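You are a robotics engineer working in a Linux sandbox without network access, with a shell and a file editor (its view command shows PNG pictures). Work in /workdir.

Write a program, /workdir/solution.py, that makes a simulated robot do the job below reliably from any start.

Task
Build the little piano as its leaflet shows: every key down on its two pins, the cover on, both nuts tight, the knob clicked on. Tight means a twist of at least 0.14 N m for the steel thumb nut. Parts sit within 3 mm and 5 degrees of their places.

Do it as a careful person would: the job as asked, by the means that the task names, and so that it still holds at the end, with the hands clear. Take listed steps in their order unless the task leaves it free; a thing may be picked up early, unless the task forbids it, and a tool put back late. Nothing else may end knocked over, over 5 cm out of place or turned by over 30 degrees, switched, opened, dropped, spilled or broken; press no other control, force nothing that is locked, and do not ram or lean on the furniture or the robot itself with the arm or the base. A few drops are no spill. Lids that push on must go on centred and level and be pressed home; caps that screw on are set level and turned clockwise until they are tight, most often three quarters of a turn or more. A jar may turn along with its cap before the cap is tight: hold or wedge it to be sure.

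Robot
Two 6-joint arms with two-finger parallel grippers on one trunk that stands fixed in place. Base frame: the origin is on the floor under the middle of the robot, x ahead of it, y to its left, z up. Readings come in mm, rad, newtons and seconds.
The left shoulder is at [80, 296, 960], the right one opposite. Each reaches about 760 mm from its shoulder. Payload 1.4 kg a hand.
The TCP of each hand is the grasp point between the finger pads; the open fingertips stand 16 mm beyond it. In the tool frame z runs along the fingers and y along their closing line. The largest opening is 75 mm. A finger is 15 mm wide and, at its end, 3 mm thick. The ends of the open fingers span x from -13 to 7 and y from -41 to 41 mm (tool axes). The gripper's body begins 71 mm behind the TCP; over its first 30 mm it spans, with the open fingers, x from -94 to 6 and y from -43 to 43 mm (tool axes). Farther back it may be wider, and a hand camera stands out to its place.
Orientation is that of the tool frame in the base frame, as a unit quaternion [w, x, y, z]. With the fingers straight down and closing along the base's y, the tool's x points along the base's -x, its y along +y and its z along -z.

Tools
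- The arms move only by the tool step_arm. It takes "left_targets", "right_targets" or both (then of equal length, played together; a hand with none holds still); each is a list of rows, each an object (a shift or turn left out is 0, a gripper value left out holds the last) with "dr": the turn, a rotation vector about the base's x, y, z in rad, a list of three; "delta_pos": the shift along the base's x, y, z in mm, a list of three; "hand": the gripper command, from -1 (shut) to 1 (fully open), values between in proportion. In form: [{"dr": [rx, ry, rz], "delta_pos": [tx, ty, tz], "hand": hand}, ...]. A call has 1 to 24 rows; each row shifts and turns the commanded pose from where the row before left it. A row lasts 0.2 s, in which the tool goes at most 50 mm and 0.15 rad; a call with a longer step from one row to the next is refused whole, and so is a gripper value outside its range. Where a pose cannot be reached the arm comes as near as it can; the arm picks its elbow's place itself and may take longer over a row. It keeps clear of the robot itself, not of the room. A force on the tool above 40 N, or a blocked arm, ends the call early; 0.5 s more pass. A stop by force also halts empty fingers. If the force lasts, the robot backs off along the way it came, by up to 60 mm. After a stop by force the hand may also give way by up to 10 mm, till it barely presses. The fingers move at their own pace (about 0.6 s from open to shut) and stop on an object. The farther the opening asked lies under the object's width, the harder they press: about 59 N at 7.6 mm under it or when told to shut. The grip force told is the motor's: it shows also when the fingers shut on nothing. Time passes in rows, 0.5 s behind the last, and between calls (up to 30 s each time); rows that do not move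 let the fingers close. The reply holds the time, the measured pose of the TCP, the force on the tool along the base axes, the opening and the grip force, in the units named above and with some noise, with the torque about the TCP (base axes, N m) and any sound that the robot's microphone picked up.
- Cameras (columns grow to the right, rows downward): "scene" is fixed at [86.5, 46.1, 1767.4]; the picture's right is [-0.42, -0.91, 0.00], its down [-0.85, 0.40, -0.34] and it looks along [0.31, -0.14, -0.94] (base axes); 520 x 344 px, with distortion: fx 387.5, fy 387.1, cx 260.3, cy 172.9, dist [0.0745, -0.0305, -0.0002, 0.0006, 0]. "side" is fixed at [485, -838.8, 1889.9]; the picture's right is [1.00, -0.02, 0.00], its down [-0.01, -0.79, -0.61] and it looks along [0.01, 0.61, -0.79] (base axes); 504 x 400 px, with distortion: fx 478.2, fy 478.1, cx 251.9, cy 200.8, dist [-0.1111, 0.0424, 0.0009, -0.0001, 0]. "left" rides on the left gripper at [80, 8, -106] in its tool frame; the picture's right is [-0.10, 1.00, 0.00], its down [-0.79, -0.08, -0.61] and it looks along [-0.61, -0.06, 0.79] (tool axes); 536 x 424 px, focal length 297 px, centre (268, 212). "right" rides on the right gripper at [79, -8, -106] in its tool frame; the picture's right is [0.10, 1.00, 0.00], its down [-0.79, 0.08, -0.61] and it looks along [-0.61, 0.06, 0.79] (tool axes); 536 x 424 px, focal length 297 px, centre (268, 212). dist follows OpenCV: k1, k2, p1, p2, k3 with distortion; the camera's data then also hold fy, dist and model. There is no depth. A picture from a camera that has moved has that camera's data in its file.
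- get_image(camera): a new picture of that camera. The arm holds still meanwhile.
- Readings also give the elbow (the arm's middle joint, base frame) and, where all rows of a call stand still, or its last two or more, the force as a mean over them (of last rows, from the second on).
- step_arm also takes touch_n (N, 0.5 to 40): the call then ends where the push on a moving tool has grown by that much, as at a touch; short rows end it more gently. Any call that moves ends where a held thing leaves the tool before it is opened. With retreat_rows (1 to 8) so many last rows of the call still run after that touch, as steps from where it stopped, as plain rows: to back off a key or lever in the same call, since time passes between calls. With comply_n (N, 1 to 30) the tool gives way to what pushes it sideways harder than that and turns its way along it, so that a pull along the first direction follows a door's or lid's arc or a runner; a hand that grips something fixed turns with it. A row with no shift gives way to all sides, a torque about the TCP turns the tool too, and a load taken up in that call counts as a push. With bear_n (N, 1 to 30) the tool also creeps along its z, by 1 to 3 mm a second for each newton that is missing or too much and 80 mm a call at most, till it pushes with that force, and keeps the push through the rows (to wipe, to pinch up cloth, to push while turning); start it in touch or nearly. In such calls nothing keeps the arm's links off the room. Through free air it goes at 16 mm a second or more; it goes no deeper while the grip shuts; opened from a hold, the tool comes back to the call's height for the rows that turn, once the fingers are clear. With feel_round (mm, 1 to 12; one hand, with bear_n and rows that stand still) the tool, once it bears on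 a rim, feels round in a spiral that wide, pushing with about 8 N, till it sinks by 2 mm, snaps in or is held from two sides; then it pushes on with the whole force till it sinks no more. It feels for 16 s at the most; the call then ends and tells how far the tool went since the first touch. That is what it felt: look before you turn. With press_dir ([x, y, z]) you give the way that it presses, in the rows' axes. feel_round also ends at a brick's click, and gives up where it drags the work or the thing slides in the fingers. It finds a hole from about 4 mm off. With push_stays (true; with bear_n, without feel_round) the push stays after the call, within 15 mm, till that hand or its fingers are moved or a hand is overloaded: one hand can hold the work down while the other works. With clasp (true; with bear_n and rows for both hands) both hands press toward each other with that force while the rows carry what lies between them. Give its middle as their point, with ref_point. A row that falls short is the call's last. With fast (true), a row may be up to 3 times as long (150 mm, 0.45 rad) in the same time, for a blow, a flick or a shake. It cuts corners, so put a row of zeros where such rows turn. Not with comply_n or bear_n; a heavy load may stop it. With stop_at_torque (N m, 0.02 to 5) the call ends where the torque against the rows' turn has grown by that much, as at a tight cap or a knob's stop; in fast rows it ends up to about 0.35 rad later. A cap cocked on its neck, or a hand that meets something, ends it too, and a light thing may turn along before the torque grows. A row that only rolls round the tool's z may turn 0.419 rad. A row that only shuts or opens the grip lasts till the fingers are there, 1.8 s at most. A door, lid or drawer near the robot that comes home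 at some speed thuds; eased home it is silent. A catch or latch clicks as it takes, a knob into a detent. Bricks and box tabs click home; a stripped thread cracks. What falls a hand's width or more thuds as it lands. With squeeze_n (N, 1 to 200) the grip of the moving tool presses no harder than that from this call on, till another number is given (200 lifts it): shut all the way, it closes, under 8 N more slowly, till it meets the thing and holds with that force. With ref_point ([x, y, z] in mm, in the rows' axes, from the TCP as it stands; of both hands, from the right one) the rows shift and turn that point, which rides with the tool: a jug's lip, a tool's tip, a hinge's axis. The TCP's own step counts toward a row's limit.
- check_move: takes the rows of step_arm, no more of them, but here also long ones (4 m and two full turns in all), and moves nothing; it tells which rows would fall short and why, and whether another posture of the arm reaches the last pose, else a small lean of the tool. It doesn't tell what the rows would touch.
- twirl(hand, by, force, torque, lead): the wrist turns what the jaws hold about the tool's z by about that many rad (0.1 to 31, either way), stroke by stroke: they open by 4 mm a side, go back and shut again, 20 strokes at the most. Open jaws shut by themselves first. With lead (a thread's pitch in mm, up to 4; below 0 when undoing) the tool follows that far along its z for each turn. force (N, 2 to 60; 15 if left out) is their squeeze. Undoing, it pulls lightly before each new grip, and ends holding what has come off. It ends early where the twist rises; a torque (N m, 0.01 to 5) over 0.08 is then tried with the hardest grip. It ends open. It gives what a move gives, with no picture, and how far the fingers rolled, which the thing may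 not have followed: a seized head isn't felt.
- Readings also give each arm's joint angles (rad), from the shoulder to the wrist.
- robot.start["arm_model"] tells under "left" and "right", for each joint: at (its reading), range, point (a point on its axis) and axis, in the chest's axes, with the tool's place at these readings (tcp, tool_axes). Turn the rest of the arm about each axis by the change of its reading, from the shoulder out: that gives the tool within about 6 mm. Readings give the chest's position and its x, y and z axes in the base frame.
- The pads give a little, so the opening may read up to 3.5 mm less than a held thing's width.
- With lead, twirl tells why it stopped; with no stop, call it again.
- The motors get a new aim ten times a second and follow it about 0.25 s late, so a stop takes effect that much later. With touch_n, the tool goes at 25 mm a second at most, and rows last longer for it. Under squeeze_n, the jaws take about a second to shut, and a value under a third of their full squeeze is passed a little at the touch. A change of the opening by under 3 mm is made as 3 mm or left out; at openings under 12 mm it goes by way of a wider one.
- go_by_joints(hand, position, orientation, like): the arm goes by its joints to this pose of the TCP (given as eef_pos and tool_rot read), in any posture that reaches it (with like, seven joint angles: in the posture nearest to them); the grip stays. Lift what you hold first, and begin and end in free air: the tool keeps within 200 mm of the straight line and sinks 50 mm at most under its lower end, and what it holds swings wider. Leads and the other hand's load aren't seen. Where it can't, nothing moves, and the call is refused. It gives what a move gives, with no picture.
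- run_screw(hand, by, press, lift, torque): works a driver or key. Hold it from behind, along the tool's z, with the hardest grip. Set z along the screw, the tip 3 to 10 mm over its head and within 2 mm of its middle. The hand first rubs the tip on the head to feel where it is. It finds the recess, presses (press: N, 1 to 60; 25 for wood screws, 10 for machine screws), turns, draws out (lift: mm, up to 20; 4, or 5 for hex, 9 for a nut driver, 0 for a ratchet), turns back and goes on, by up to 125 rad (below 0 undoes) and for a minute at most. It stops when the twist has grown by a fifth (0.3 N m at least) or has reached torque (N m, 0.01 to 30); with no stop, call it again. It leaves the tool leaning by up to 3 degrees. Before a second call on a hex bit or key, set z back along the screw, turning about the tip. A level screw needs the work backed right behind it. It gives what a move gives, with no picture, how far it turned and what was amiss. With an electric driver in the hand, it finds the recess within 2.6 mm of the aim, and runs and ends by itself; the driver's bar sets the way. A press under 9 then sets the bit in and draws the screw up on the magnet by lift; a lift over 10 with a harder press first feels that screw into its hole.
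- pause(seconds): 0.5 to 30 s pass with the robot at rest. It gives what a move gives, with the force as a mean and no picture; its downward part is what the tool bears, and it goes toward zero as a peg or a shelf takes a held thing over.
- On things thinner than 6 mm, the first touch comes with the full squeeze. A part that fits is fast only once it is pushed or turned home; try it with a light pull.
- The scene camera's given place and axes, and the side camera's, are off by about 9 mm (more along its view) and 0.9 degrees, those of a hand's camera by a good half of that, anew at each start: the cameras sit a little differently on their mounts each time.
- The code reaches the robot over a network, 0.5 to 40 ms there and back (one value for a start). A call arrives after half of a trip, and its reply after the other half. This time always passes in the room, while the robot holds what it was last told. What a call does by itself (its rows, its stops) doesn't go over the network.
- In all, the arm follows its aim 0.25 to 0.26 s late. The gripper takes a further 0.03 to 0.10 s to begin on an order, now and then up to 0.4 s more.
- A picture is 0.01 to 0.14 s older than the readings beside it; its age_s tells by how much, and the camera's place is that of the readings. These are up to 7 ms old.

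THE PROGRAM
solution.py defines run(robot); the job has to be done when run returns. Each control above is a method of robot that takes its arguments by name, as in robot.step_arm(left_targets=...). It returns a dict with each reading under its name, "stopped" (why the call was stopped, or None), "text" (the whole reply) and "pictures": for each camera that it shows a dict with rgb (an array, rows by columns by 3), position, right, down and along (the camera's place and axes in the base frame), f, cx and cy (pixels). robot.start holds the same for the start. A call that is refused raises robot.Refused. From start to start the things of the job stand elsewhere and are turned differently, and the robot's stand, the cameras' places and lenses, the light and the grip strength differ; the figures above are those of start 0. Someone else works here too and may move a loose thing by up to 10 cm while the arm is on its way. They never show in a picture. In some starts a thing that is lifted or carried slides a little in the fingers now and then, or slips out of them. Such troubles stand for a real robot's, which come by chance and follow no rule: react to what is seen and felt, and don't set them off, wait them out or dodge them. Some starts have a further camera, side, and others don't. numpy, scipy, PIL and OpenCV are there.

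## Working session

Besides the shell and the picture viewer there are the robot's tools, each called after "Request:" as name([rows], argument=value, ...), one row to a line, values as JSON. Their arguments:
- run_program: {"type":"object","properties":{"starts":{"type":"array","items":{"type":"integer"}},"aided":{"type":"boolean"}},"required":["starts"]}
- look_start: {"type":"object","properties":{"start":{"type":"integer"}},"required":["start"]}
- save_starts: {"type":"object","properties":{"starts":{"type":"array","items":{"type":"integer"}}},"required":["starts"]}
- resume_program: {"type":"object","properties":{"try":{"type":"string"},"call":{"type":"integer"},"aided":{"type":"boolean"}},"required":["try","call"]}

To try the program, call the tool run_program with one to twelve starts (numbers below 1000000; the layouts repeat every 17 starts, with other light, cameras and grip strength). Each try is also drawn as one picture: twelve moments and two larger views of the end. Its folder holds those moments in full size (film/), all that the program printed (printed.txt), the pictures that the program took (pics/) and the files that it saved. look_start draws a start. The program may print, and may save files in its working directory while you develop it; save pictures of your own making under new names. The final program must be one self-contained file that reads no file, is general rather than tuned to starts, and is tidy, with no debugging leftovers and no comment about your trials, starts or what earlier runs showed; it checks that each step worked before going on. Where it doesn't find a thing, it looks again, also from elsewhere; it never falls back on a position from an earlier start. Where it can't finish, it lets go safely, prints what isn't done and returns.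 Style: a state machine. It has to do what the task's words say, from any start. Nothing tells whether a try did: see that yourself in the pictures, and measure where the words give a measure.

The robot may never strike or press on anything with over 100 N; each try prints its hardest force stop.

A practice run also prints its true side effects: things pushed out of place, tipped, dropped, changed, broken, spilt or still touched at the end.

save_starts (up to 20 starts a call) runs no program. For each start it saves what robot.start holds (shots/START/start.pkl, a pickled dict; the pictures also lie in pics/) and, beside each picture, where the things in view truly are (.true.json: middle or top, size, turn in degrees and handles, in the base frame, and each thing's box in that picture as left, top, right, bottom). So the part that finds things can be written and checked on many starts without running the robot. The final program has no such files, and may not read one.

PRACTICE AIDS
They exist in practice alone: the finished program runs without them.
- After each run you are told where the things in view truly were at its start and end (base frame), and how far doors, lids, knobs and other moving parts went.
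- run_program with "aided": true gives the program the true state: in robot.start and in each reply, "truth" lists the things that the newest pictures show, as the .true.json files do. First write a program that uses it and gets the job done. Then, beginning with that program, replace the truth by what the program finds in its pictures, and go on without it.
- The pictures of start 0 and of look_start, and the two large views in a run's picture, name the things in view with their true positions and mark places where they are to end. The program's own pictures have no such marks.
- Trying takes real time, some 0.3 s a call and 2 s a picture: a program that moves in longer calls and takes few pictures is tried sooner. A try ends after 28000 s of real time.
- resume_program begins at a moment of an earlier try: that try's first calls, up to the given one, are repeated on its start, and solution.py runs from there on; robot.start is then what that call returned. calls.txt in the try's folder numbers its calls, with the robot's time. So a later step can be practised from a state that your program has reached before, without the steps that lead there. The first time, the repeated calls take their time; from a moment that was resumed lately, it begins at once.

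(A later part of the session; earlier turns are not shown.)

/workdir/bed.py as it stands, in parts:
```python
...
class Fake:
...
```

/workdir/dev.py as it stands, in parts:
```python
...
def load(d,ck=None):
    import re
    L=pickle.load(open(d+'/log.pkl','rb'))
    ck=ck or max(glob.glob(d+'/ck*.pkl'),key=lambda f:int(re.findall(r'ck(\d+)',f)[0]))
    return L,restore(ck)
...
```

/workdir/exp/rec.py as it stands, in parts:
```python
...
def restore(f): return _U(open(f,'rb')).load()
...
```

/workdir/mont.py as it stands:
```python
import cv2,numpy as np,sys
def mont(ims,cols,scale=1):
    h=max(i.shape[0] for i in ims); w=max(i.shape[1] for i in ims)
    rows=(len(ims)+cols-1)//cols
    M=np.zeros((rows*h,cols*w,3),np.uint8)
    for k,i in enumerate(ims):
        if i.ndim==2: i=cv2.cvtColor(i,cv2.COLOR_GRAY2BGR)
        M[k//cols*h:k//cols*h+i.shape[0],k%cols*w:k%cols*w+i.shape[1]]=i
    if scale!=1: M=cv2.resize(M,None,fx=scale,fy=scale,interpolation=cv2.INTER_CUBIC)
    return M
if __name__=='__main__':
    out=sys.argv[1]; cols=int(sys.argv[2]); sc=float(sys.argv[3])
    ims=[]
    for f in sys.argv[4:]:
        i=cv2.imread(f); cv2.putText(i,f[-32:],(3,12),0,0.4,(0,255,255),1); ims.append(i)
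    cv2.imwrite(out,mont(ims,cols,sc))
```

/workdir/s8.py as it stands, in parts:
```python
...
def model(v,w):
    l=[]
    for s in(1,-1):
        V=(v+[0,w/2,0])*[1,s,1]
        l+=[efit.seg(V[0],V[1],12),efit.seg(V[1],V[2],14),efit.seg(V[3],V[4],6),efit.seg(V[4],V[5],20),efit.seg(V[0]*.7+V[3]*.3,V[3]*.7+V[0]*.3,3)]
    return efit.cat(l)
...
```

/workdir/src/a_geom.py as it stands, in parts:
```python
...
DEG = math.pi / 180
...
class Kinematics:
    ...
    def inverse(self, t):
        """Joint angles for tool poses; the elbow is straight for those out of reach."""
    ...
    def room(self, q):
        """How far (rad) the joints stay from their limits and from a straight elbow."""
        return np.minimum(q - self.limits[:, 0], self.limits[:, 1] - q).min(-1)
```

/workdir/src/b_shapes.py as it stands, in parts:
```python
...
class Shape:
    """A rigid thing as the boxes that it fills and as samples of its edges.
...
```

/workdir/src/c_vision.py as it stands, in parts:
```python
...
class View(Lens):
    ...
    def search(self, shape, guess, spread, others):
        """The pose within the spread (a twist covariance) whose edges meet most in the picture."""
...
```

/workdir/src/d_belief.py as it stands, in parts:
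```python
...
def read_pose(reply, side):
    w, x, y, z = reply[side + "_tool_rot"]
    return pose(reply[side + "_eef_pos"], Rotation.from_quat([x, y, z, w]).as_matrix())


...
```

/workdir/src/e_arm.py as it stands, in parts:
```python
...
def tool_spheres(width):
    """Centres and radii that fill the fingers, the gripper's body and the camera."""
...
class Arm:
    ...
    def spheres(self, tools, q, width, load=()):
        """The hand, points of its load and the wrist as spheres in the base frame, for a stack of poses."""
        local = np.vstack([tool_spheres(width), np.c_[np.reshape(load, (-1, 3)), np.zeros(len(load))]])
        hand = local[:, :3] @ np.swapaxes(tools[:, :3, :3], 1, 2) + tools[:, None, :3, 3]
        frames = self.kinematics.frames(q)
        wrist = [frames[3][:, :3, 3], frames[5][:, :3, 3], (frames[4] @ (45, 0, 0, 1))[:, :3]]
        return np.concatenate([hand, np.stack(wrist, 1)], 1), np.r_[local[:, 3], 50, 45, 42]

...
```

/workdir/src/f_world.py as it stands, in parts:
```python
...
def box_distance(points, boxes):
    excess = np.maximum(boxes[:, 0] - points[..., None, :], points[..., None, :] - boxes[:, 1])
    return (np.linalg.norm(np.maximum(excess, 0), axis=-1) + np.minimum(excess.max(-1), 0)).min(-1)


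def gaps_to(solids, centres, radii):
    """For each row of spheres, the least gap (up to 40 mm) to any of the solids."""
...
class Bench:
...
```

```bash
cd /workdir && cat src/h_skills.py src/i_machine.py exp/rec.py exp/go.py
```

```text
# --------------------------------------------------------------------------
# What the hands do with a part
# --------------------------------------------------------------------------
class Hands:
    def __init__(self, bench):
        self.bench = bench

    def reach_for(self, thing, hold, opening):
        """Brings the fingers over a thing, checking by eye that it lies as planned."""
        bench, arm, planned = self.bench, hold.arm, thing.pose
        bench.travel(arm, shifted(planned @ hold.pose, 40 * UP), opening)
        seen = thing in bench.look(arm)[1]
        if seen or not thing.misses:
            if np.abs(carry(thing.pose, thing.shape.outline()) - carry(planned, thing.shape.outline())).max() > 7:
                raise Trouble(f"the {thing.shape.name} does not lie as planned")
            arm.move(shifted(thing.pose @ hold.pose, 20 * UP), 5, rest=2)
            seen = thing in bench.look(arm)[1] or seen
        if not seen:
            raise Lost(thing)

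    def grasp(self, thing, hold):
        arm = hold.arm
        self.reach_for(thing, hold, min(hold.width + PLAY_TO_PICK, OPEN))
        if not arm.descend(thing.pose @ hold.pose):
            thing.doubt(3, 3 * DEG)
            raise Trouble(f"the fingers did not get down beside the {thing.shape.name}")
        arm.set_width(0)
        actual, across = inv(thing.pose) @ arm.tool, hold.pose[:3, 1]
        return inv(shifted(actual, across * (across @ (hold.pose - actual)[:3, 3])))

    def pick(self, thing, hold):
        arm, grip = hold.arm, self.grasp(thing, hold)
        if not hold.width - 4 < arm.width < hold.width + 2:
            arm.set_width(min(hold.width + PLAY_TO_PICK, OPEN))
            thing.doubt(5, 5 * DEG)
            raise Trouble(f"the grip on the {thing.shape.name} is {arm.width:.0f} mm wide")
        arm.take(thing, grip)
        arm.rise(25, 6, rest=2)
        self.look(arm)

    def look(self, arm):
        """Looks at the bench and at how the held part lies in the fingers."""
        thing, view = arm.held, self.bench.photograph(arm)
        if arm.width < arm.held_width - 3:
            raise Dropped(arm)
        guess, to_part = inv(arm.model.mount()) @ arm.first_grip, adjoint(inv(arm.first_grip) @ pose((0, 0, 9)))
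        spin = 1.0 if thing.shape.turns else 0.3
        firm, slid = (view.fit(thing.shape, guess, to_part @ spread_of(*sigma) @ to_part.T) for sigma in (
            ((1.2, 0.4, 0.8), (0.01, 0.02 * spin, 0.01)), ((5, 0.6, 5), (0.015, 0.2, 0.015))))
        if slid and (not firm or slid.support > firm.support + 0.08):
            firm, arm.first_grip = slid, arm.model.mount() @ slid.pose
        if not firm or trust(firm) < 0.45:
            raise Trouble(f"the {thing.shape.name} is not seen in the fingers")
        thing.grip = arm.model.mount() @ firm.pose
        return self.bench.look(arm, view)[1]

    def let_go(self, arm, play=PLAY_TO_SEAT, height=35):
        """Opens a little and draws the fingers straight up."""
        arm.set_width(min(arm.held_width + play, OPEN))
        arm.held = None
        arm.glide(shifted(arm.tool, height * UP), 5, rest=2)

    def lay(self, arm, spot):
        thing = arm.held
        self.bench.fly(arm, shifted(spot @ inv(thing.grip), 25 * UP))
        self.look(arm)
        arm.descend(shifted(spot @ inv(thing.grip), -0.5 * UP))
        thing.lay(thing.pose, 2, 2 * DEG)
        self.let_go(arm, PLAY_TO_PICK)
        self.bench.look(arm)

    def over_seat(self, arm, step, height, offset=(0, 0)):
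        """The tool pose that holds the part at a height over its seat."""
        seat = self.bench.case.pose @ shifted(step.seat, (*offset, height))
        if not step.shape.turns:
            seat = pose(seat[:3, 3], turn(2, arm.seat_yaw))
        return seat @ inv(arm.held.grip)

    def bring(self, arm, step, offset=(0, 0)):
        """Brings the held part close over its seat and looks at both."""
        for height in (30, 14):
            goal = self.over_seat(arm, step, step.catch + height, offset)
            if arm.model.angles_for(goal)[1] < 0:
                raise Trouble(f"the seat of the {step.shape.name} is out of reach in this grip")
            if height == 30:
                self.bench.fly(arm, goal)
            else:
                arm.move(goal, 5, rest=2)
            if self.bench.case not in self.look(arm):
                raise Lost(self.bench.case)

    def thread(self, arm, step):
        """Lowers the held part over its pins or studs till they guide it."""
        for offset in ((0, 0.3), (0, 0.3), (0.8, 0), (-0.8, 0), (0, 1), (0, -0.8)):
            self.bring(arm, step, offset)
            arm.descend(self.over_seat(arm, step, step.drop, offset), step.catch - step.drop)
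            self.look(arm)
            if self.height(arm.held, step) < step.catch - 4:
                return
        raise Trouble(f"the {step.shape.name} does not go into its seat")

    def height(self, thing, step):
        return (inv(self.bench.case.pose @ step.seat) @ thing.pose)[2, 3]

    def measure(self, arm, view, thing):
        """How a part on the case lies off its seat, as a twist; None if it is not seen."""
        guess = inv(arm.camera) @ thing.pose
        tilt = 0.03 if thing.shape.turns else 0.003
        fit = view.fit(thing.shape, guess, spread_of((0.6, 0.6, 4), (tilt, tilt / 3, tilt / 3)),
                       self.bench.hiding(arm.camera, [thing]))
        return pose_twist(inv(guess) @ fit.pose) if fit and trust(fit) > 0.5 else None

    def slide_case(self, hold, goal):
        """Takes the case by a wall and slides it over the table."""
        arm, case = hold.arm, self.bench.case
        grip = self.grasp(case, hold)
        for _ in range(14):
            at = arm.tool @ grip
            shift, spin = (goal @ inv(grip) - arm.tool)[:3, 3] * (1, 1, 0), wrap(yaw_of(goal) - yaw_of(at))
            far = np.linalg.norm(shift) + 100 * abs(spin)
            if far < 8 or np.linalg.norm(arm.lead) > 45:
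                break
            share = min(1, 25 / far)
            if not arm.glide(pose(arm.tool[:3, 3] + share * shift, turn(2, share * spin) @ arm.tool[:3, :3]), 4):
                break
        arm.relax()
        case.lay(arm.tool @ grip, 4, 3 * DEG)
        arm.held_width = arm.width
        self.let_go(arm, PLAY_TO_PICK)
        if case not in self.bench.look(arm)[1]:
            raise Lost(case)

    def pull(self, thing, hold, pull, end):
        """Sets the shut fingertips on a part and draws it over the table."""
        arm = hold.arm
        self.reach_for(thing, hold, 0.0)
        arm.descend(thing.pose @ hold.pose)
        goal = shifted(arm.tool, pull)
        for _ in range(10):
            rest = (goal - arm.tool)[:3, 3] * (1, 1, 0)
            if np.linalg.norm(rest) < 6:
                break
            arm.nudge(np.clip(-11 - arm.lead[2], -8, 3) * UP)
            arm.glide(shifted(arm.tool, rest * min(1, 18 / np.linalg.norm(rest))), 3)
        arm.relax()
        thing.lay(end, 12, 12 * DEG)
        arm.rise(40, 6, rest=2)
        if thing not in self.bench.look(arm)[1]:
            raise Lost(thing)


# --------------------------------------------------------------------------
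# The state machine
# --------------------------------------------------------------------------
class State(enum.Enum):
    ORIENT = "learn where the case and the arms are"
    SURVEY = "find the parts"
    CHOOSE = "choose the next move"
    MOVE_CASE = "slide the case within reach"
    FERRY = "carry a part to a handier spot"
    FETCH = "draw a part within reach"
    MOUNT = "take a part to its seat"
    SET_DOWN = "let a key or the cover down on its seat"
    TIGHTEN = "screw a nut tight"
    PRESS = "press the knob home"
    FINISH = "clear the hands"
    END = "end"


class Assembly:
    def __init__(self, robot):
        self.bench = Bench(robot)
        self.hands, self.planner = Hands(self.bench), None
        self.count, self.plan, self.troubles, self.focus = 0, None, 0, None

    @property
    def step(self):
        return STEPS[self.count]

    def run(self, state=State.ORIENT):
        while state is not State.END:
            try:
                state = getattr(self, state.name.lower())()
            except Trouble as trouble:
                state = self.recover(state, trouble)

    def orient(self):
        bench = self.bench
        as_pictured = bench.find_case()
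        case = bench.case
        for arm in bench.arms:
            if not bench.calibrate(arm):
                raise Trouble(f"the {arm.side} hand's camera does not show the case")
            bench.scene_error = case.pose @ inv(as_pictured)
        bench.shots = None
        return State.SURVEY

    def survey(self):
        if self.focus is None:
            self.bench.survey(self.bench.case.middle)
        else:
            self.bench.survey(self.focus, 120.0)
        self.planner = self.planner or Planner(self.bench)
        return State.CHOOSE

    def choose(self):
        if self.count == len(STEPS):
            return State.FINISH
        planner, step = self.planner, self.step
        needed = STEPS[self.count:] if step.shape is COVER else [step]
        if not all(planner.can_seat(s) for s in needed):
            return self.choose_case_move()
        things = [t for t in self.bench.parts if t.loose and t.shape is step.shape and t.sightings]
        if not things:
            raise Trouble(f"no {step.shape.name} was found")
        if plan := planner.direct(step, things):
            self.plan = plan
            return State.MOUNT
        return self.choose_relocation(things, step)

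    def choose_case_move(self):
        move = self.planner.case_move(STEPS[self.count:])
        if move is None:
            raise Trouble(f"the seat of the {self.step.shape.name} is out of reach")
        path, blockers = move
        if blockers:
            return self.choose_relocation(blockers, None, [(CASE, at) for at in path])
        self.plan = self.planner.case_hold(path)
        if self.plan is None:
            raise Trouble("the case is out of reach")
        return State.MOVE_CASE

    def choose_relocation(self, things, step, keep_off=(), depth=2):
        for thing in things:
            if plan := self.planner.ferry(thing, step, keep_off):
                self.plan = thing, *plan
                return State.FERRY
        for thing in things if depth else ():
            if plan := self.planner.fetch(thing):
                hold, pull, path, blockers = plan
                if blockers:
                    return self.choose_relocation(blockers, None, [(thing.shape, at) for at in path], depth - 1)
                self.plan = thing, hold, pull, path[-1]
                return State.FETCH
        raise Trouble(f"the {things[0].shape.name} is out of reach")

    def move_case(self):
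        self.hands.slide_case(*self.plan)
        return State.CHOOSE

    def ferry(self):
        thing, hold, spot = self.plan
        self.hands.pick(thing, hold)
        self.hands.lay(hold.arm, spot)
        return State.CHOOSE

    def fetch(self):
        self.hands.pull(*self.plan)
        return State.CHOOSE

    def mount(self):
        thing, hold = self.plan
        self.hands.pick(thing, hold)
        if not thing.shape.turns:
            costs, tools = self.planner.seat_costs(hold.arm, self.step)
            hold.arm.seat_yaw = yaw_of(tools[costs.argmin()] @ inv(hold.pose))
        return {NUT: State.TIGHTEN, KNOB: State.PRESS}.get(thing.shape, State.SET_DOWN)

    def set_down(self):
        thing, hold = self.plan
        self.hands.thread(hold.arm, self.step)
        thing.holder, thing.carrier, thing.seat = None, self.bench.case, self.step.seat
        self.hands.let_go(hold.arm)
        hold.arm.set_width(OPEN)
        self.hands.measure(hold.arm, self.bench.look(hold.arm)[0], thing)
        self.count += 1
        return State.CHOOSE

    def tighten(self):
        return State.END

    def press(self):
        return State.END

    def finish(self):
        return State.END

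    def recover(self, state, trouble):
        self.troubles += 1
        if self.troubles > 4 or any(arm.held for arm in self.bench.arms) or state is State.ORIENT:
            print(trouble)
            return State.END
        if isinstance(trouble, Lost) and trouble.thing is not self.bench.case:
            self.bench.parts.remove(trouble.thing)
            self.focus = trouble.thing.middle
            return State.SURVEY
        return State.CHOOSE


def run(robot):
    Assembly(robot).run()


import pickle,time,traceback,sys,os,io
np.set_printoptions(suppress=True,linewidth=200,precision=2)
class Rec:
    def __init__(s,robot):
        s.base=0;s.r=robot;s.start=robot.start;s.Refused=robot.Refused;s.log=[('start',{},robot.start)];s.notes=[];s.t0=time.time();s.off=type(robot).__name__=='Off'
    def __getattr__(s,name):
        def call(**kw):
            try: o=getattr(s.r,name)(**kw)
            except s.Refused as e: s.log.append((name,kw,str(e)));raise
            s.log.append((name,kw,o))
            if o.get('stopped') and 'touch_n' not in kw: say('  stopped:',name,o['stopped'])
            return o
        return call
    def save(s):
        if not s.off: pickle.dump(s.log,open('log.pkl','wb'));open('notes.txt','w').write('\n'.join(s.notes))
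REC=None
def say(*a,loud=False):
    f=io.StringIO();print(f'[{len(REC.log)-1+getattr(REC,"base",0)} {time.time()-REC.t0:.0f}s]',*[round(float(x),2) if isinstance(x,(float,np.floating)) else x for x in a],file=f,end='');REC.notes.append(f.getvalue())
    if loud or REC.off: print(f.getvalue())
class _P(pickle.Pickler):
    def persistent_id(s,o):
        if isinstance(o,Rec): return 'robot'
        if isinstance(o,(Shape,type)):
            for k,v in globals().items():
                if v is o and (isinstance(o,Shape) or o.__module__==Rec.__module__): return k
class _U(pickle.Unpickler):
    def persistent_load(s,k): return REC if k=='robot' else globals()[k]
def checkpoint(b):
    if not REC.off: _P(open(f'ck{len(REC.log)-1}.pkl','wb')).dump(b)
    say('checkpoint')
def restore(f): return _U(open(f,'rb')).load()
def run(robot):
    global REC
    REC=Rec(robot)
    try: main(REC)
    except Exception as e:
        if REC.off: raise
        print(traceback.format_exc()[-900:])
    finally: REC.save()
import glob as _glob,re as _re
def _wrap(cls,name,after=None,before=None):
    f=getattr(cls,name)
    def g(self,*a,**k):
        if before: before(self,*a,**k)
        r=f(self,*a,**k)
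        if after: after(self,r,*a,**k)
        return r
    g.__name__=name;setattr(cls,name,g)
def tw(d): return np.r_[d[:3],d[3:]/DEG].round(1)
def rel(b,t,seat): return tw(pose_twist(inv(b.case.pose@seat)@t.pose))
def desc(h): return f'{h.arm.side[0].upper()} at {h.pose[:3,3].round()} yaw {yaw_of(h.pose@pose((0,0,0),FINGERS_DOWN))/DEG:.0f} tilt {180-tilt_of(h.pose)/DEG:.0f}'
def keep(m,state):
    if REC.off: return
    t=REC.pause(seconds=.5)['time_s'];n=REC.base+len(REC.log)-1;m.state=state
    _P(open(f'ck{n}_{t:.2f}.pkl','wb')).dump(m);say(f'== ck {n}',state.name,m.count)
    open('notes.txt','w').write('\n'.join(REC.notes))
def planned(m,r):
    p=m.plan
    if r in(State.MOUNT,State.FERRY,State.FETCH): say(r.name,p[0].shape.name,p[0].middle[:2].round(),round(yaw_of(p[0].pose)/DEG),desc(p[1]),p[2].round() if r is State.FETCH else carry(p[2],p[0].shape.middle)[:2].round() if r is State.FERRY else '')
    elif r is State.MOVE_CASE: say(r.name,m.bench.case.middle[:2].round(),round(yaw_of(m.bench.case.pose)/DEG),'to',carry(p[1],CASE.middle)[:2].round(),round(yaw_of(p[1])/DEG),desc(p[0]))
_wrap(Assembly,'choose',planned,lambda m:keep(m,State.CHOOSE))
_wrap(Assembly,'tighten',None,lambda m:keep(m,State.TIGHTEN))
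_wrap(Assembly,'press',None,lambda m:keep(m,State.PRESS))
_wrap(Assembly,'recover',None,lambda m,s,t:say('TROUBLE',s.name,m.count,t,loud=True))
_wrap(Bench,'survey',lambda b,r,*a,**k:say('survey',r,[s.name for s in b.missing()],len(b.parts)))
_wrap(Bench,'calibrate',lambda b,r,a:say('calibrated',r,a.side,(b.belief.mean[a.model.offset]/DEG).round(1)))
_wrap(Hands,'grasp',lambda h,r,t,hold:say('  grasp w',hold.arm.width,'off',(inv(t.pose)@hold.arm.tool-hold.pose)[:3,3].round(1)))
_wrap(Hands,'look',lambda h,r,a:say('   held',tw(pose_twist(inv(a.first_grip)@a.held.grip)),a.width,len(r)))
_wrap(Hands,'height',lambda h,r,t,s:say('  height',rel(h.bench,t,s.seat),t.holder.lead.round(1)))
_wrap(Hands,'measure',lambda h,r,*a:say('  measure',None if r is None else tw(r)))
_wrap(Hands,'slide_case',lambda h,r,*a:say('  case',h.bench.case.middle[:2].round(),round(yaw_of(h.bench.case.pose)/DEG)))
_wrap(Hands,'pull',lambda h,r,t,*a:say('  pulled',t.middle[:2].round(),round(yaw_of(t.pose)/DEG)))
_wrap(Hands,'lay',lambda h,r,*a:say('  laid'))
def resume(robot):
    REC.base=0
    if robot.start['time_s']<.01: return None
    f=max(_glob.glob(f"/workdir/runs/*/ck*_{robot.start['time_s']:.2f}.pkl"),key=os.path.getmtime);REC.base=int(_re.findall(r'ck(\d+)',f)[0]);say('resumed',f)
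    return restore(f)
def main(robot):
    m=resume(robot)
    if m is None: m=Assembly(robot);m.state=State.ORIENT
    try: m.run(m.state)
    finally: say('END count',m.count,'troubles',m.troubles,loud=True)
```

```bash
cd /workdir && ls runs/015_start1 | head -60; cat nt.sh; tail -60 runs/015_start1/notes.txt; cat runs/015_start1/printed.txt; cat dev.py tr.py pm.py bed.py t5.py
```

```text
calls.txt
ck1012_1564.30.pkl
ck1013_1565.30.pkl
ck1014_1566.30.pkl
ck1015_1567.30.pkl
ck140_366.80.pkl
ck180_411.60.pkl
ck228_470.60.pkl
ck274_522.00.pkl
ck321_578.70.pkl
ck367_628.50.pkl
ck416_682.60.pkl
ck463_734.80.pkl
ck602_871.70.pkl
ck653_934.70.pkl
ck700_986.50.pkl
ck736_1028.50.pkl
ck782_1086.50.pkl
ck818_1135.00.pkl
ck873_1202.00.pkl
ck92_313.30.pkl
film
film.png
log.pkl
notes.txt
pics
printed.txt
solution.py
cat runs/$1*/notes.txt | sed 's/ [0-9]*s\]/]/; s/  */ /g; s/\[ /[/g; s/ \]/]/g' | cut -c1-${2:-120}; echo
[602 1037s] MOUNT black key [548. 220.] -170 L at [ -0. -42.  21.] yaw 90 tilt 24 
[621 1059s]   grasp w 9.4 off [-0.   0.9 -1.3]
[623 1062s]    held [-0.1 -0.  -0.1 -0.4  0.1  0.3] 9.4 4
[626 1073s]    held [-0.2  0.  -0.2 -0.4  0.1  0.2] 9.4 3
[628 1076s]    held [-0.2  0.1 -0.3 -0.4 -0.1  0.3] 9.4 3
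[648 1118s]    held [-0.2 -1.   0.2  0.6 -0.1  0.2] 9.4 3
[648 1118s]   height [ 0.3  0.  12.6  1.3 -0.  -0.2] [ 0.6  0.2 -7.9]
[652 1128s]   measure [ 1.  -0.2 -1.7 -1.1 -0.  -1. ]
[653 1129s] == ck 653 CHOOSE 9
[653 1129s] MOUNT black key [345. 218.] -24 L at [ -0. -42.  21.] yaw 90 tilt 24 
[668 1145s]   grasp w 9.4 off [-1.4  0.   0.6]
[670 1148s]    held [ 0.7  0.4  0.1  0.3  0.2 -0.9] 9.4 1
[673 1157s]    held [ 0.5  0.4  0.1  0.1 -0.1 -0.6] 9.4 3
[675 1160s]    held [ 0.5  0.6  0.   0.1  0.  -0.5] 9.4 3
[695 1213s]    held [ 0.2 -0.3  0.5  0.7 -0.1 -0.3] 9.4 2
[695 1213s]   height [ 0.4  0.1 12.5  1.2 -0.4  0.3] [-1.1 -1.  -8.2]
[699 1224s]   measure [ 0.1 -0.2 -1.6 -1.2 -0.1 -0.3]
[700 1224s] == ck 700 CHOOSE 10
[700 1225s] FERRY black key [460. 231.] 13 L at [ -0. -36.  20.] yaw -90 tilt 12 [383.  67.]
[716 1242s]   grasp w 9.4 off [-0.3  0.1  0.6]
[718 1245s]    held [-0.3 -0.3  0.1 -0.2 -0.   0.2] 9.4 2
[720 1251s]    held [-0.3 -0.3  0.  -0.3  0.1  0.3] 9.4 2
[735 1269s]   laid
[736 1270s] == ck 736 CHOOSE 10
[736 1270s] MOUNT black key [383.  66.] -21 R at [  0. -42.  21.] yaw 90 tilt 24 
[755 1294s]   grasp w 9.4 off [-1.1  0.3 -0.4]
[757 1297s]    held [ 0.3 -0.1  0.2 -0.4  0.  -0.2] 9.4 4
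[759 1305s]    held [ 0.2  0.6 -0.2 -0.1  0.  -0.1] 9.4 2
[761 1308s]    held [ 0.1  0.7 -0.2 -0.1  0.  -0. ] 9.4 2
[777 1330s]    held [-0.1  1.6  0.  -1.1 -0.1  0.2] 9.4 2
[777 1330s]   height [ 0.5  1.1  8.5 -1.  -0.   0.2] [ 0.5 -1.1 -0.8]
[781 1336s]   measure None
[782 1337s] == ck 782 CHOOSE 11
[782 1338s] FERRY black key [490. 322.] 94 L at [  0. -36.  20.] yaw -90 tilt 12 [363. 126.]
[799 1358s]   grasp w 9.4 off [-0.3 -1.1  0.3]
[801 1361s]    held [-0.3  0.   0.3 -1.2 -0.1  0.1] 9.4 1
[804 1372s]    held [-0.3  0.1  0.1 -0.6  0.   0.3] 9.4 2
[817 1388s]   laid
[818 1389s] == ck 818 CHOOSE 11
[818 1389s] MOUNT black key [362. 126.] -29 R at [ -0. -42.  21.] yaw 90 tilt 24 
[838 1413s]   grasp w 9.4 off [-0.1 -0.6 -0.8]
[840 1416s]    held [ 0.4  0.6  0.3  0.1  0.  -0.5] 9.4 3
[842 1424s]    held [ 0.3  0.8  0.2  0.1 -0.  -0.2] 9.4 2
[844 1427s]    held [ 0.2  0.7  0.2 -0.   0.  -0.2] 9.4 2
[868 1466s]    held [-0.2  2.   0.5 -1.   0.1  0. ] 9.4 1
[868 1466s]   height [-0.2  2.   8.4 -0.6  0.2  0.1] [ 0.4 -0.  -1.3]
[872 1477s]   measure None
[873 1478s] == ck 873 CHOOSE 12
[873 1478s] FETCH black key [615. 161.] 176 L at [  3. -50.  35.] yaw 173 tilt 35 [-75.  27.   0.]
[911 1523s] TROUBLE FETCH 12 the black key is not where it was
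[1011 1808s] survey False ['black key'] 16
[1012 1809s] == ck 1012 CHOOSE 12
[1012 1809s] TROUBLE CHOOSE 12 no black key was found
[1013 1810s] == ck 1013 CHOOSE 12
[1013 1810s] TROUBLE CHOOSE 12 no black key was found
[1014 1810s] == ck 1014 CHOOSE 12
[1014 1810s] TROUBLE CHOOSE 12 no black key was found
[1015 1811s] == ck 1015 CHOOSE 12
[1015 1811s] TROUBLE CHOOSE 12 no black key was found
[1015 1811s] END count 12 troubles 5[911 1523s] TROUBLE FETCH 12 the black key is not where it was
[1012 1809s] TROUBLE CHOOSE 12 no black key was found
[1013 1810s] TROUBLE CHOOSE 12 no black key was found
[1014 1810s] TROUBLE CHOOSE 12 no black key was found
[1015 1811s] TROUBLE CHOOSE 12 no black key was found
no black key was found
[1015 1811s] END count 12 troubles 5
import glob,pickle,sys,time,json
import numpy as np
np.set_printoptions(suppress=True,linewidth=200,precision=2)
from mont import mont
for _f in sorted(glob.glob('/workdir/src/*.py')): exec(compile(open(_f).read(),_f,'exec'))
def drawfit(im,view,shape,at,others=(),sc=2,col=(0,255,0)):
    s,_=view.visible(shape,at,others)
    if len(s):
        for u in (view.project(view.trace(s,at)[0])+.5)*sc-.5: cv2.circle(im,tuple((u*16).astype(int).tolist()),14,col,-1,cv2.LINE_AA,4)
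def canvas(view,sc=2,g=0.75):
    return cv2.resize((255*(view.rgb[...,::-1]/255)**g).astype(np.uint8),None,fx=sc,fy=sc,interpolation=cv2.INTER_CUBIC)
def label(im,view,p,t,sc=2):
    u=view.project(p)*sc;return (im.shape[1]-int(u[0]),im.shape[0]-int(u[1])),t
def truth(s):
    th={}
    for f in glob.glob(f'/workdir/shots/{s%17}/pics/*.true.json'):
        for t in json.load(open(f))['things']: th[(t['name'],tuple(t['centre']))]=t
    return list(th.values())
def truepose(t,shape):
    return flat_pose(*t['centre'][:2],740,t['yaw']*DEG)@pose(-shape.middle)
exec(open('/workdir/exp/rec.py').read())
def load(d,ck=None):
    import re
    L=pickle.load(open(d+'/log.pkl','rb'))
    ck=ck or max(glob.glob(d+'/ck*.pkl'),key=lambda f:int(re.findall(r'ck(\d+)',f)[0]))
    return L,restore(ck)
def views(L,b,lo=0,hi=10**9):
    """yields (call,arm,view) with arm.stance set"""
    for a in b.arms: a.read(L[0][2])
    for i,(n,kw,o) in enumerate(L):
        if isinstance(o,str): continue
        if 'left_eef_pos' in o:
            for a in b.arms: a.read(o)
        if n=='get_image' and kw['camera'] in('left','right') and lo<=i<=hi:
            a=b.arms[kw['camera']=='right'];v=View(o['pictures'][a.side]);v.mask_gripper(a.model.mount(),a.width);yield i,a,v
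def up(im,t=''):
    im=cv2.rotate(im,cv2.ROTATE_180);cv2.putText(im,str(t),(3,14),0,.5,(0,255,255),1);return im
# tr.py run lo hi : per call true-ish tool position, commanded shift, force
from dev import *
import re
d=glob.glob('runs/'+sys.argv[1]+'*')[0];lo,hi=int(sys.argv[2]),int(sys.argv[3]);L=pickle.load(open(d+'/log.pkl','rb'))
base=int(re.findall(r'\[(\d+)',open(d+'/notes.txt').read())[0]) if L[0][2]['time_s']>.01 else 0
cks=sorted((int(re.findall(r'ck(\d+)',f)[0]),f) for f in glob.glob(d+'/ck*.pkl'));f=([f for n,f in cks if n>=hi] or [cks[-1][1]])[0];m=restore(f);b=m.bench
for i in range(lo,hi+1):
    n,kw,o=L[i-base]
    if n=='get_image' or isinstance(o,str): print(i,n,o if isinstance(o,str) else '');continue
    side=kw.get('hand') or ('left' if 'left_targets' in kw else 'right');a=b.arms[side=='right'];a.read(o);rows=kw.get(side+'_targets',[])
    s=np.sum([r['delta_pos'] for r in rows],0) if rows else n
    tip=carry(a.tool,np.vstack([x[2:5] for x in finger_outlines(a.width)]))[:,2].min()-TABLE
    print(i,side[0],len(rows),np.round(s,1) if rows else n,a.tool[:3,3].round(1),'tip',round(tip,1),'w',a.width,'F',a.force.round(0),o['stopped'] or '')
# pm.py run cols scale i j k ... : montage of the n-th pictures of a run (upright); optional crop via env CROP=x0,y0,x1,y1
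from dev import *
L=pickle.load(open(glob.glob('runs/'+sys.argv[1]+'*')[0]+'/log.pkl','rb'));P={i:list(o['pictures'].values())[0]['rgb'] for i,(n,k,o) in enumerate(L) if n=='get_image'}
K=list(P);ims=[];sc=float(sys.argv[3]);c=[int(x) for x in os.environ.get('CROP','0,0,536,424').split(',')]
for a in sys.argv[4:]:
    i=K[int(a)] if int(a)<0 else int(a);im=cv2.rotate((255*(P[i][...,::-1]/255)**.75).astype(np.uint8),cv2.ROTATE_180)[c[1]:c[3],c[0]:c[2]];im=cv2.resize(im,None,fx=sc,fy=sc,interpolation=cv2.INTER_CUBIC);cv2.putText(im,str(i),(3,14),0,.5,(0,255,255),1);ims.append(im)
cv2.imwrite('v/a.png',mont(ims,int(sys.argv[2])))
from dev import *
class Fake:
    def __init__(s,n): s.start=pickle.load(open(f'/workdir/shots/{n}/start.pkl','rb'))
LEAF={}
def make(n,seed=None):
    rng=np.random.default_rng(seed);b=Bench(Fake(n));T=truth(n);cf=f'/workdir/v/leaf{n}.pkl'
    tc=[t for t in T if 'case' in t['name']][0];b.case=Thing(b.belief,CASE,truepose(tc,CASE))
    if not os.path.exists(cf):
        p=b.robot.start['pictures']['scene'];v=View(p);pickle.dump(v.locate(LEAFLET,camera_pose(p),table_spots(b.case.pose[:2,3],420,8),(),b.case.pose[:3,3]),open(cf,'wb'))
    b.leaflet=pickle.load(open(cf,'rb'))
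    if b.leaflet is None: b.leaflet=load('runs/014_start5')[1].leaflet
    W=[KEY_C,KEY_D,KEY_E,KEY_C,KEY_D,KEY_D,KEY_E,KEY_TOP]
    for t in T:
        s=W.pop(rng.integers(len(W))) if 'white piano' in t['name'] and W else {'black piano key':BLACK,'grey key cover':COVER,'steel thumb nut':NUT}.get(t['name'])
        if s: b.parts.append(Thing(b.belief,s,truepose(t,s)))
    for t in b.parts: t.sightings=1
    P=Planner(b)
    while b.missing():
        s=b.missing()[0];at=flat_pose(*rng.uniform((150,-550),(700,550)),TABLE,rng.uniform(0,6.3))
        if P.inside(s,at[None])[0] and outline_gaps(s,at[None],b.solids())[0]>25: b.parts.append(Thing(b.belief,s,at));b.parts[-1].sightings=1
    if seed is not None:
        for a in b.arms:
            for ix in (a.model.offset,a.model.footing): b.belief.mean[ix]=b.belief.first_sigma[ix]*rng.standard_normal(6)*.8
    return b,P
def draw(b,P,extra=(),t=''):
    im=np.full((400,560,3),255,np.uint8);f=lambda p:np.c_[280-p[:,1]*.4,390-p[:,0]*.4].astype(np.int32)
    for s,at in b.fixtures()[1:]: cv2.polylines(im,[f(carry(at,s.outline()))],True,(200,150,0))
    for x in b.things: cv2.polylines(im,[f(carry(x.pose,x.shape.outline()))],True,(0,0,255) if x is b.case else (0,0,0) if x.shape is BLACK else (0,140,0));cv2.circle(im,tuple(f(x.pose[None,:3,3])[0].tolist()),1,(0,0,0))
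    for s,at in extra: cv2.polylines(im,[f(carry(at,s.outline()))],True,(255,0,255))
    for a in b.arms: cv2.circle(im,tuple(f(a.kinematics.base[None])[0].tolist()),int(490*.4),(200,200,200))
    cv2.putText(im,str(t),(3,14),0,.5,(0,0,0),1);return im
if __name__=='__main__':
    ims=[]
    for n in range(17):
        b,P=make(n);t0=time.time()
        seats=''.join('.LRB'[sum(np.isfinite(P.seat_costs(a,s)[0]).any()<<k for k,a in enumerate(b.arms))] for s in STEPS)
        no=[t for t in b.things if not any(np.isfinite(P.pick_costs(a,t)[0]).any() for a in b.arms)]
        print(n,seats,b.case.middle[:2].round(),round(yaw_of(b.case.pose)/DEG),[(t.shape.name[:5],int(min(np.linalg.norm((t.middle-a.kinematics.base)[:2]) for a in b.arms))) for t in no],round(time.time()-t0,1))
        ims.append(cv2.resize(draw(b,P,[(t.shape,t.pose) for t in no],n),None,fx=.7,fy=.7,interpolation=cv2.INTER_AREA))
    cv2.imwrite('v/a.png',mont(ims,4))
from bed import *
for n in [int(x) for x in sys.argv[2:]] or range(17):
    b,P=make(n,None if sys.argv[1]=='-' else n+int(sys.argv[1]));m=Assembly.__new__(Assembly);m.bench=b;m.planner=P;m.count=0;t0=time.time();out=[]
    for it in range(70):
        try: s=m.choose()
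        except Trouble as e: out.append(f'!!{m.count} {e}');break
        p=m.plan
        if s is State.FINISH: break
        if s is State.MOUNT: p[0].carrier=b.case;p[0].seat=m.step.seat;m.count+=1;out.append(p[1].arm.side[0].upper())
        if s is State.FERRY: p[0].lay(p[2],1,.01);out.append('f' if p[0].shape is m.step.shape else 'c')
        if s is State.FETCH: p[0].lay(p[3],1,.01);out.append(f'<{p[0].shape.name[:3]}{180-tilt_of(p[1].pose)/DEG:.0f}>')
        if s is State.MOVE_CASE: out.append(f'M({np.linalg.norm(carry(p[1],CASE.middle)-b.case.middle):.0f},{wrap(yaw_of(p[1])-yaw_of(b.case.pose))/DEG:.0f})');b.case.lay(p[1],1,.01)
    print(n,''.join(out),round(time.time()-t0),flush=True)
```

```bash
cd /workdir && cat exp/probe.py; cat runs/016*/notes.txt | cut -c1-200 | head -50; ls -t *.py | head -5; cat t9.py | head -40
```

```text
def main(robot):
    b=Bench(robot);out=[];rng=np.random.default_rng(1)
    for a in b.arms: b.park(a)
    for a in b.arms:
        K=a.kinematics;cur=K.forward(a.aim);sg=1 if a.side=='left' else -1
        for k in range(110):
            y=sg*rng.uniform(-60,680);z=rng.choice([757,757,780,800,840,880]);x0=400
            h=math.atan2(y-K.base[1],200);R=tool_turn(h+rng.uniform(-1.7,1.7),rng.choice([-15,0,0,12,24,35])*DEG)
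            P=[pose((x,y,z),R) for x in np.r_[x0,np.arange(340,120,-10)]];P=[cur]+P
            rows=[{'delta_pos':(q[:3,3]-p[:3,3]).tolist(),'dr':rot_log(q[:3,:3]@p[:3,:3].T).tolist()} for p,q in zip(P,P[1:])]
            try: o=robot.check_move(**{a.side+'_targets':rows});out.append((a.side,P[1:],o['text']))
            except robot.Refused as e: say(e)
    pickle.dump(out,open('probe.pkl','wb'));print(out[0][2][:600])
t6.py
solution.py
tr.py
t5.py
bed.py
from dev import *
from scipy.optimize import least_squares
for s,uv in((3,[(359.4,79.4),(492.4,143.5),(408.8,262.4),(306.5,175.9)]),(1,[(42.9,104),(172.4,24.1),(227,127),(135.3,228)]),(16,[(375,100),(480,185),(398,282),(319,184)])):
    p=pickle.load(open(f'shots/{s}/start.pkl','rb'))['pictures']['side'];v=View(p);C=camera_pose(p)
    P,_=v.propose(CASE,C,table_spots((500,0),500,6),2);f=v.fit(CASE,inv(C)@P[0],spread_of((8,8,5),(.01,.01,.08)));T=C@f.pose;C=shifted(C,(0,0,740-T[2,3]))
    def res(x):
        w,l,a=x[3:];X=np.array([(-w/2,l*np.cos(a),l*np.sin(a)),(w/2,l*np.cos(a),l*np.sin(a)),(w/2,0,0),(-w/2,0,0)])
        return (v.project(carry(inv(C)@flat_pose(x[0],x[1],742,x[2]),X))-np.array(uv)+.5).ravel()
    r=least_squares(res,[650,0,-1,420,300,1]);print(s,r.x*[1,1,57.3,1,1,57.3],np.abs(r.fun).max())
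```

```bash
cd /workdir && cat t6.py; ls runs/016*; cat > u1.py <<'EOF'
from dev import *
import re
out=pickle.load(open('runs/016_start16/probe.pkl','rb'))
from bed import Fake
b=Bench(Fake(16))
T=Shape('t',[(-120,-432,772,174,432,852),(-120,234,850,115,366,1000),(-120,-366,850,115,-234,1000)])
for R in (16,23):
  ok=[];bad=[]
  for side,P,text in out:
    a=b.arms[side=='right'];P=np.array(P);q=a.kinematics.inverse(P);c,r=a.spheres(P,q,75.)
    r=np.where(r==16,R,r)
    g=gaps_to([(T,np.eye(4))],c,r);room=a.kinematics.room(q)
    m=re.search(r'row (\d+)',text);k=int(m.group(1))-1 if m else len(P)
    if m and 'body' in text and k>0 and room[k]>0: bad.append(g[k]);ok.append(g[k-1])
  print(R,len(bad),'first bad row gap',np.percentile(bad,[0,10,50,90,97,100]),'last ok',np.percentile(ok,[0,10,50,90,100]))
print(out[1][2][:400])
EOF
python u1.py
```

```text
from dev import *
d='runs/015_start5';L=pickle.load(open(d+'/log.pkl','rb'));m=restore(sorted(glob.glob(d+'/ck*'))[0]);b=m.bench
print([(t.shape.name[-5:],t.middle[:2].round().tolist(),t.sightings) for t in b.parts if t.shape in WHITES])
tc=[t for t in truth(5) if 'case' in t['name']][0];E=b.case.pose@inv(truepose(tc,CASE));P=E@truepose(dict(centre=[382,101],yaw=131),KEY_E);print(carry(P,KEY_E.middle));ims=[]
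for i,a,v in views(L,b,50,156):
    C=a.camera
    if v.visible(KEY_E,inv(C)@P,())[1]>.7 and np.linalg.norm(P[:3,3]-C[:3,3])<380:
        fs=[v.fit(s,inv(C)@P,flat_spread(s,4,.03)+spread_of(1,.005),b.hiding(C)) for s in WHITES];print(i,[round(f.support,2) if f else None for f in fs],end=' ')
        if len(ims)<4: im=canvas(v,1);drawfit(im,v,KEY_E,inv(C)@P,(),1);ims.append(up(im,i)[24:,88:448])
d='runs/015_start1';L=pickle.load(open(d+'/log.pkl','rb'));m=restore(glob.glob(d+'/ck873*')[0]);b=m.bench
for i,a,v in views(L,b,650,872):
    if i in (652,699,781,872):
        t=[t for t in b.parts if t.carrier and t.shape is BLACK and abs(t.seat[0,3]-BLACK_X[(652,699,781,872).index(i)])<1][0];g=inv(a.camera)@t.pose
        f=v.fit(BLACK,g,spread_of((0.6, 0.6, 4), (.03,.01,.01)),b.hiding(a.camera,[t]));print(i,f and (f.support,f.holes,f.seen))
        im=canvas(v,3);drawfit(im,v,BLACK,g,b.hiding(a.camera,[t]),3);u=(v.project(carry(g,BLACK.middle))*3);ims.append(up(cv2.getRectSubPix(im,(360,400),(float(u[0]),float(u[1]))),i))
cv2.imwrite('v/a.png',mont(ims,4))
calls.txt
film
film.png
log.pkl
notes.txt
pics
printed.txt
probe.pkl
solution.py
16 142 first bad row gap [-25.8  -18.09 -12.82  -4.2    1.29   8.43] last ok [-15.8  -10.15  -3.87   3.    15.18]
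23 142 first bad row gap [-25.8  -18.11 -12.96  -4.56   0.55   5.73] last ok [-15.8  -10.21  -4.33   3.    15.18]
every row is in reach
```

```bash
cd /workdir && cat > u1.py <<'EOF'
from dev import *
import re
out=pickle.load(open('runs/016_start16/probe.pkl','rb'))
from bed import Fake
b=Bench(Fake(16))
T=Shape('t',[(-120,-432,772,174,432,852),(-120,234,850,115,366,1000),(-120,-366,850,115,-234,1000)])
from collections import defaultdict
D=defaultdict(list)
for side,P,text in out:
    a=b.arms[side=='right'];P=np.array(P);q=a.kinematics.inverse(P);c,r=a.spheres(P,q,75.)
    g=box_distance(c,T.boxes)-r;room=a.kinematics.room(q);n=len(r)
    m=re.search(r'row (\d+)',text);k=int(m.group(1))-1 if m else len(P)
    if m and 'body' in text and k>0 and room[k]>0:
        j=g[k].argmin();loc=tool_spheres(75.)[j] if j<n-3 else j-n
        box=np.argmin([box_distance(c[k,j],T.boxes[i:i+1]) for i in range(3)])
        D[str(np.round(loc))+f' box{min(box,1)}'].append((round(g[k,j]),round(g[k-1,j])))
for k,v in sorted(D.items()): print(k,len(v),'bad',sorted(x for x,_ in v))
EOF
python u1.py
```

```text
[  40.    0. -112.   12.] box1 1 bad [2]
[  6.  38. -55.   0.] box0 1 bad [1]
[  6.  46. -15.   0.] box0 3 bad [-19, -18, -3]
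[  6.  53. -32.   0.] box0 2 bad [-12, -11]
[  6.  62. -55.   0.] box0 16 bad [-21, -18, -18, -18, -17, -17, -17, -17, -16, -15, -14, -14, -13, -13, -13, -4]
[  6.  62. -55.   0.] box1 1 bad [-7]
[  6. -38.  -5.   0.] box0 1 bad [-6]
[  6. -38.  14.   0.] box0 2 bad [-18, -14]
[  6. -42.   3.   0.] box0 2 bad [-15, -12]
[  6. -44.  -5.   0.] box0 5 bad [-8, -8, -8, -8, -7]
[  6. -53. -32.   0.] box0 7 bad [-8, -7, -7, -6, -6, -5, 0]
[  6. -62. -55.   0.] box0 20 bad [-22, -22, -18, -18, -17, -17, -17, -17, -17, -16, -16, -16, -16, -15, -14, -13, -13, -12, -12, -4]
[  6. -62. -55.   0.] box1 3 bad [-8, -1, 8]
[  80.    0. -108.   22.] box0 24 bad [-26, -23, -21, -17, -15, -13, -13, -13, -13, -13, -12, -12, -11, -11, -11, -10, -9, -8, -8, -8, -8, -8, -5, -4]
[  80.    0. -108.   22.] box1 13 bad [-25, -23, -20, -20, -17, -17, -16, -14, -14, -13, -10, -8, -7]
[ 6. 38. -5.  0.] box0 1 bad [-8]
[ 6. 40. 14.  0.] box0 2 bad [-12, -11]
[ 6. 41.  9.  0.] box0 3 bad [-20, -18, -15]
[ 6. 42.  3.  0.] box0 3 bad [-15, -11, -9]
[ 6. 44. -5.  0.] box0 1 bad [-14]
[-10.  41.   9.   0.] box0 1 bad [-16]
[-10. -41.   9.   0.] box0 1 bad [-16]
[-15. -42.   3.   0.] box0 3 bad [-9, -8, -8]
[-22.  44.  -5.   0.] box0 1 bad [-4]
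[-29. -53. -32.   0.] box0 1 bad [5]
[-31.  62. -55.   0.] box0 1 bad [-8]
[-31. -62. -55.   0.] box0 1 bad [-16]
[-47.  53. -32.   0.] box0 1 bad [1]
[-47. -53. -32.   0.] box0 2 bad [-10, -7]
[-67.  62. -55.   0.] box0 11 bad [-17, -16, -16, -16, -14, -14, -10, -9, -8, -5, 3]
[-67. -62. -55.   0.] box0 5 bad [-13, -11, -2, 0, 6]
[-7. 40. 14.  0.] box0 1 bad [-15]
[-80.  34. -86.  16.] box0 1 bad [-2]
[-80. -34. -86.  16.] box0 1 bad [-8]
```

```bash
cd /workdir && python - <<'EOF'
from bed import *
b=Bench(Fake(0));K=b.arms[0].kinematics
print(K.limits/DEG,K.links,K.straight/DEG,b.arms[0].stance.q/DEG)
for d in sorted(glob.glob('runs/015*')):
    L=pickle.load(open(d+'/log.pkl','rb'));m=restore(sorted(glob.glob(d+'/ck*'))[0]);b=m.bench
    for a in b.arms:
        Q=np.array([a.kinematics.inverse(read_pose(o,a.side)) for n,k,o in L if not isinstance(o,str) and 'left_eef_pos' in o])/DEG
        print(d,a.side,'offset',b.belief.mean[a.model.offset]/DEG,'J4 start',Q[0,3].round(1),'max read',np.sort(Q[:,3])[[-1,-20]],'min',Q[:,3].min().round())
EOF
```

```text
[[-173.   148. ]
 [ -88.   118. ]
 [ -61.9   85. ]
 [-178.    -2. ]
 [ -88.    88. ]
 [-118.   118. ]] [[  20.02    0.      0.  ]
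 [  -0.04   -0.    263.98]
 [ 244.98   -0.     60.07]
 [   0.05    0.    -74.06]
 [   0.      0.      0.  ]
 [ -44.02    0.   -166.24]] -76.22211752364004 [-11.75   7.97  -2.23  -5.69   0.22  11.75]
runs/015_start0 left offset [-1.94 -0.12  0.11 -1.18  2.58 -0.09] J4 start -5.7 max read [-5.69 -8.51] min -62.0
runs/015_start0 right offset [-1.36  0.27 -0.    3.97  0.03 -2.98] J4 start -18.7 max read [ -9.87 -12.55] min -123.0
runs/015_start1 left offset [ 1.29  0.01 -0.13  3.52 -0.94 -1.36] J4 start -11.3 max read [ -7.28 -12.17] min -99.0
runs/015_start1 right offset [ 1.47  0.11  0.51 -2.76 -1.02 -1.1 ] J4 start -15.2 max read [-6.84 -6.93] min -80.0
runs/015_start16 left offset [-0.91  0.52  0.52 -0.49 -0.34 -1.41] J4 start -11.2 max read [-9.43 -9.43] min -51.0
runs/015_start16 right offset [-0.49 -0.9   0.42  6.12  0.14 -3.78] J4 start -8.1 max read [-8.06 -9.95] min -83.0
runs/015_start5 left offset [-0.22  0.65  0.18 -0.59 -1.48 -3.09] J4 start -16.4 max read [-8.67 -8.77] min -65.0
runs/015_start5 right offset [-0.1  -0.94  0.45  0.67 -0.98 -1.18] J4 start -12.0 max read [ -9.72 -10.02] min -77.0
```

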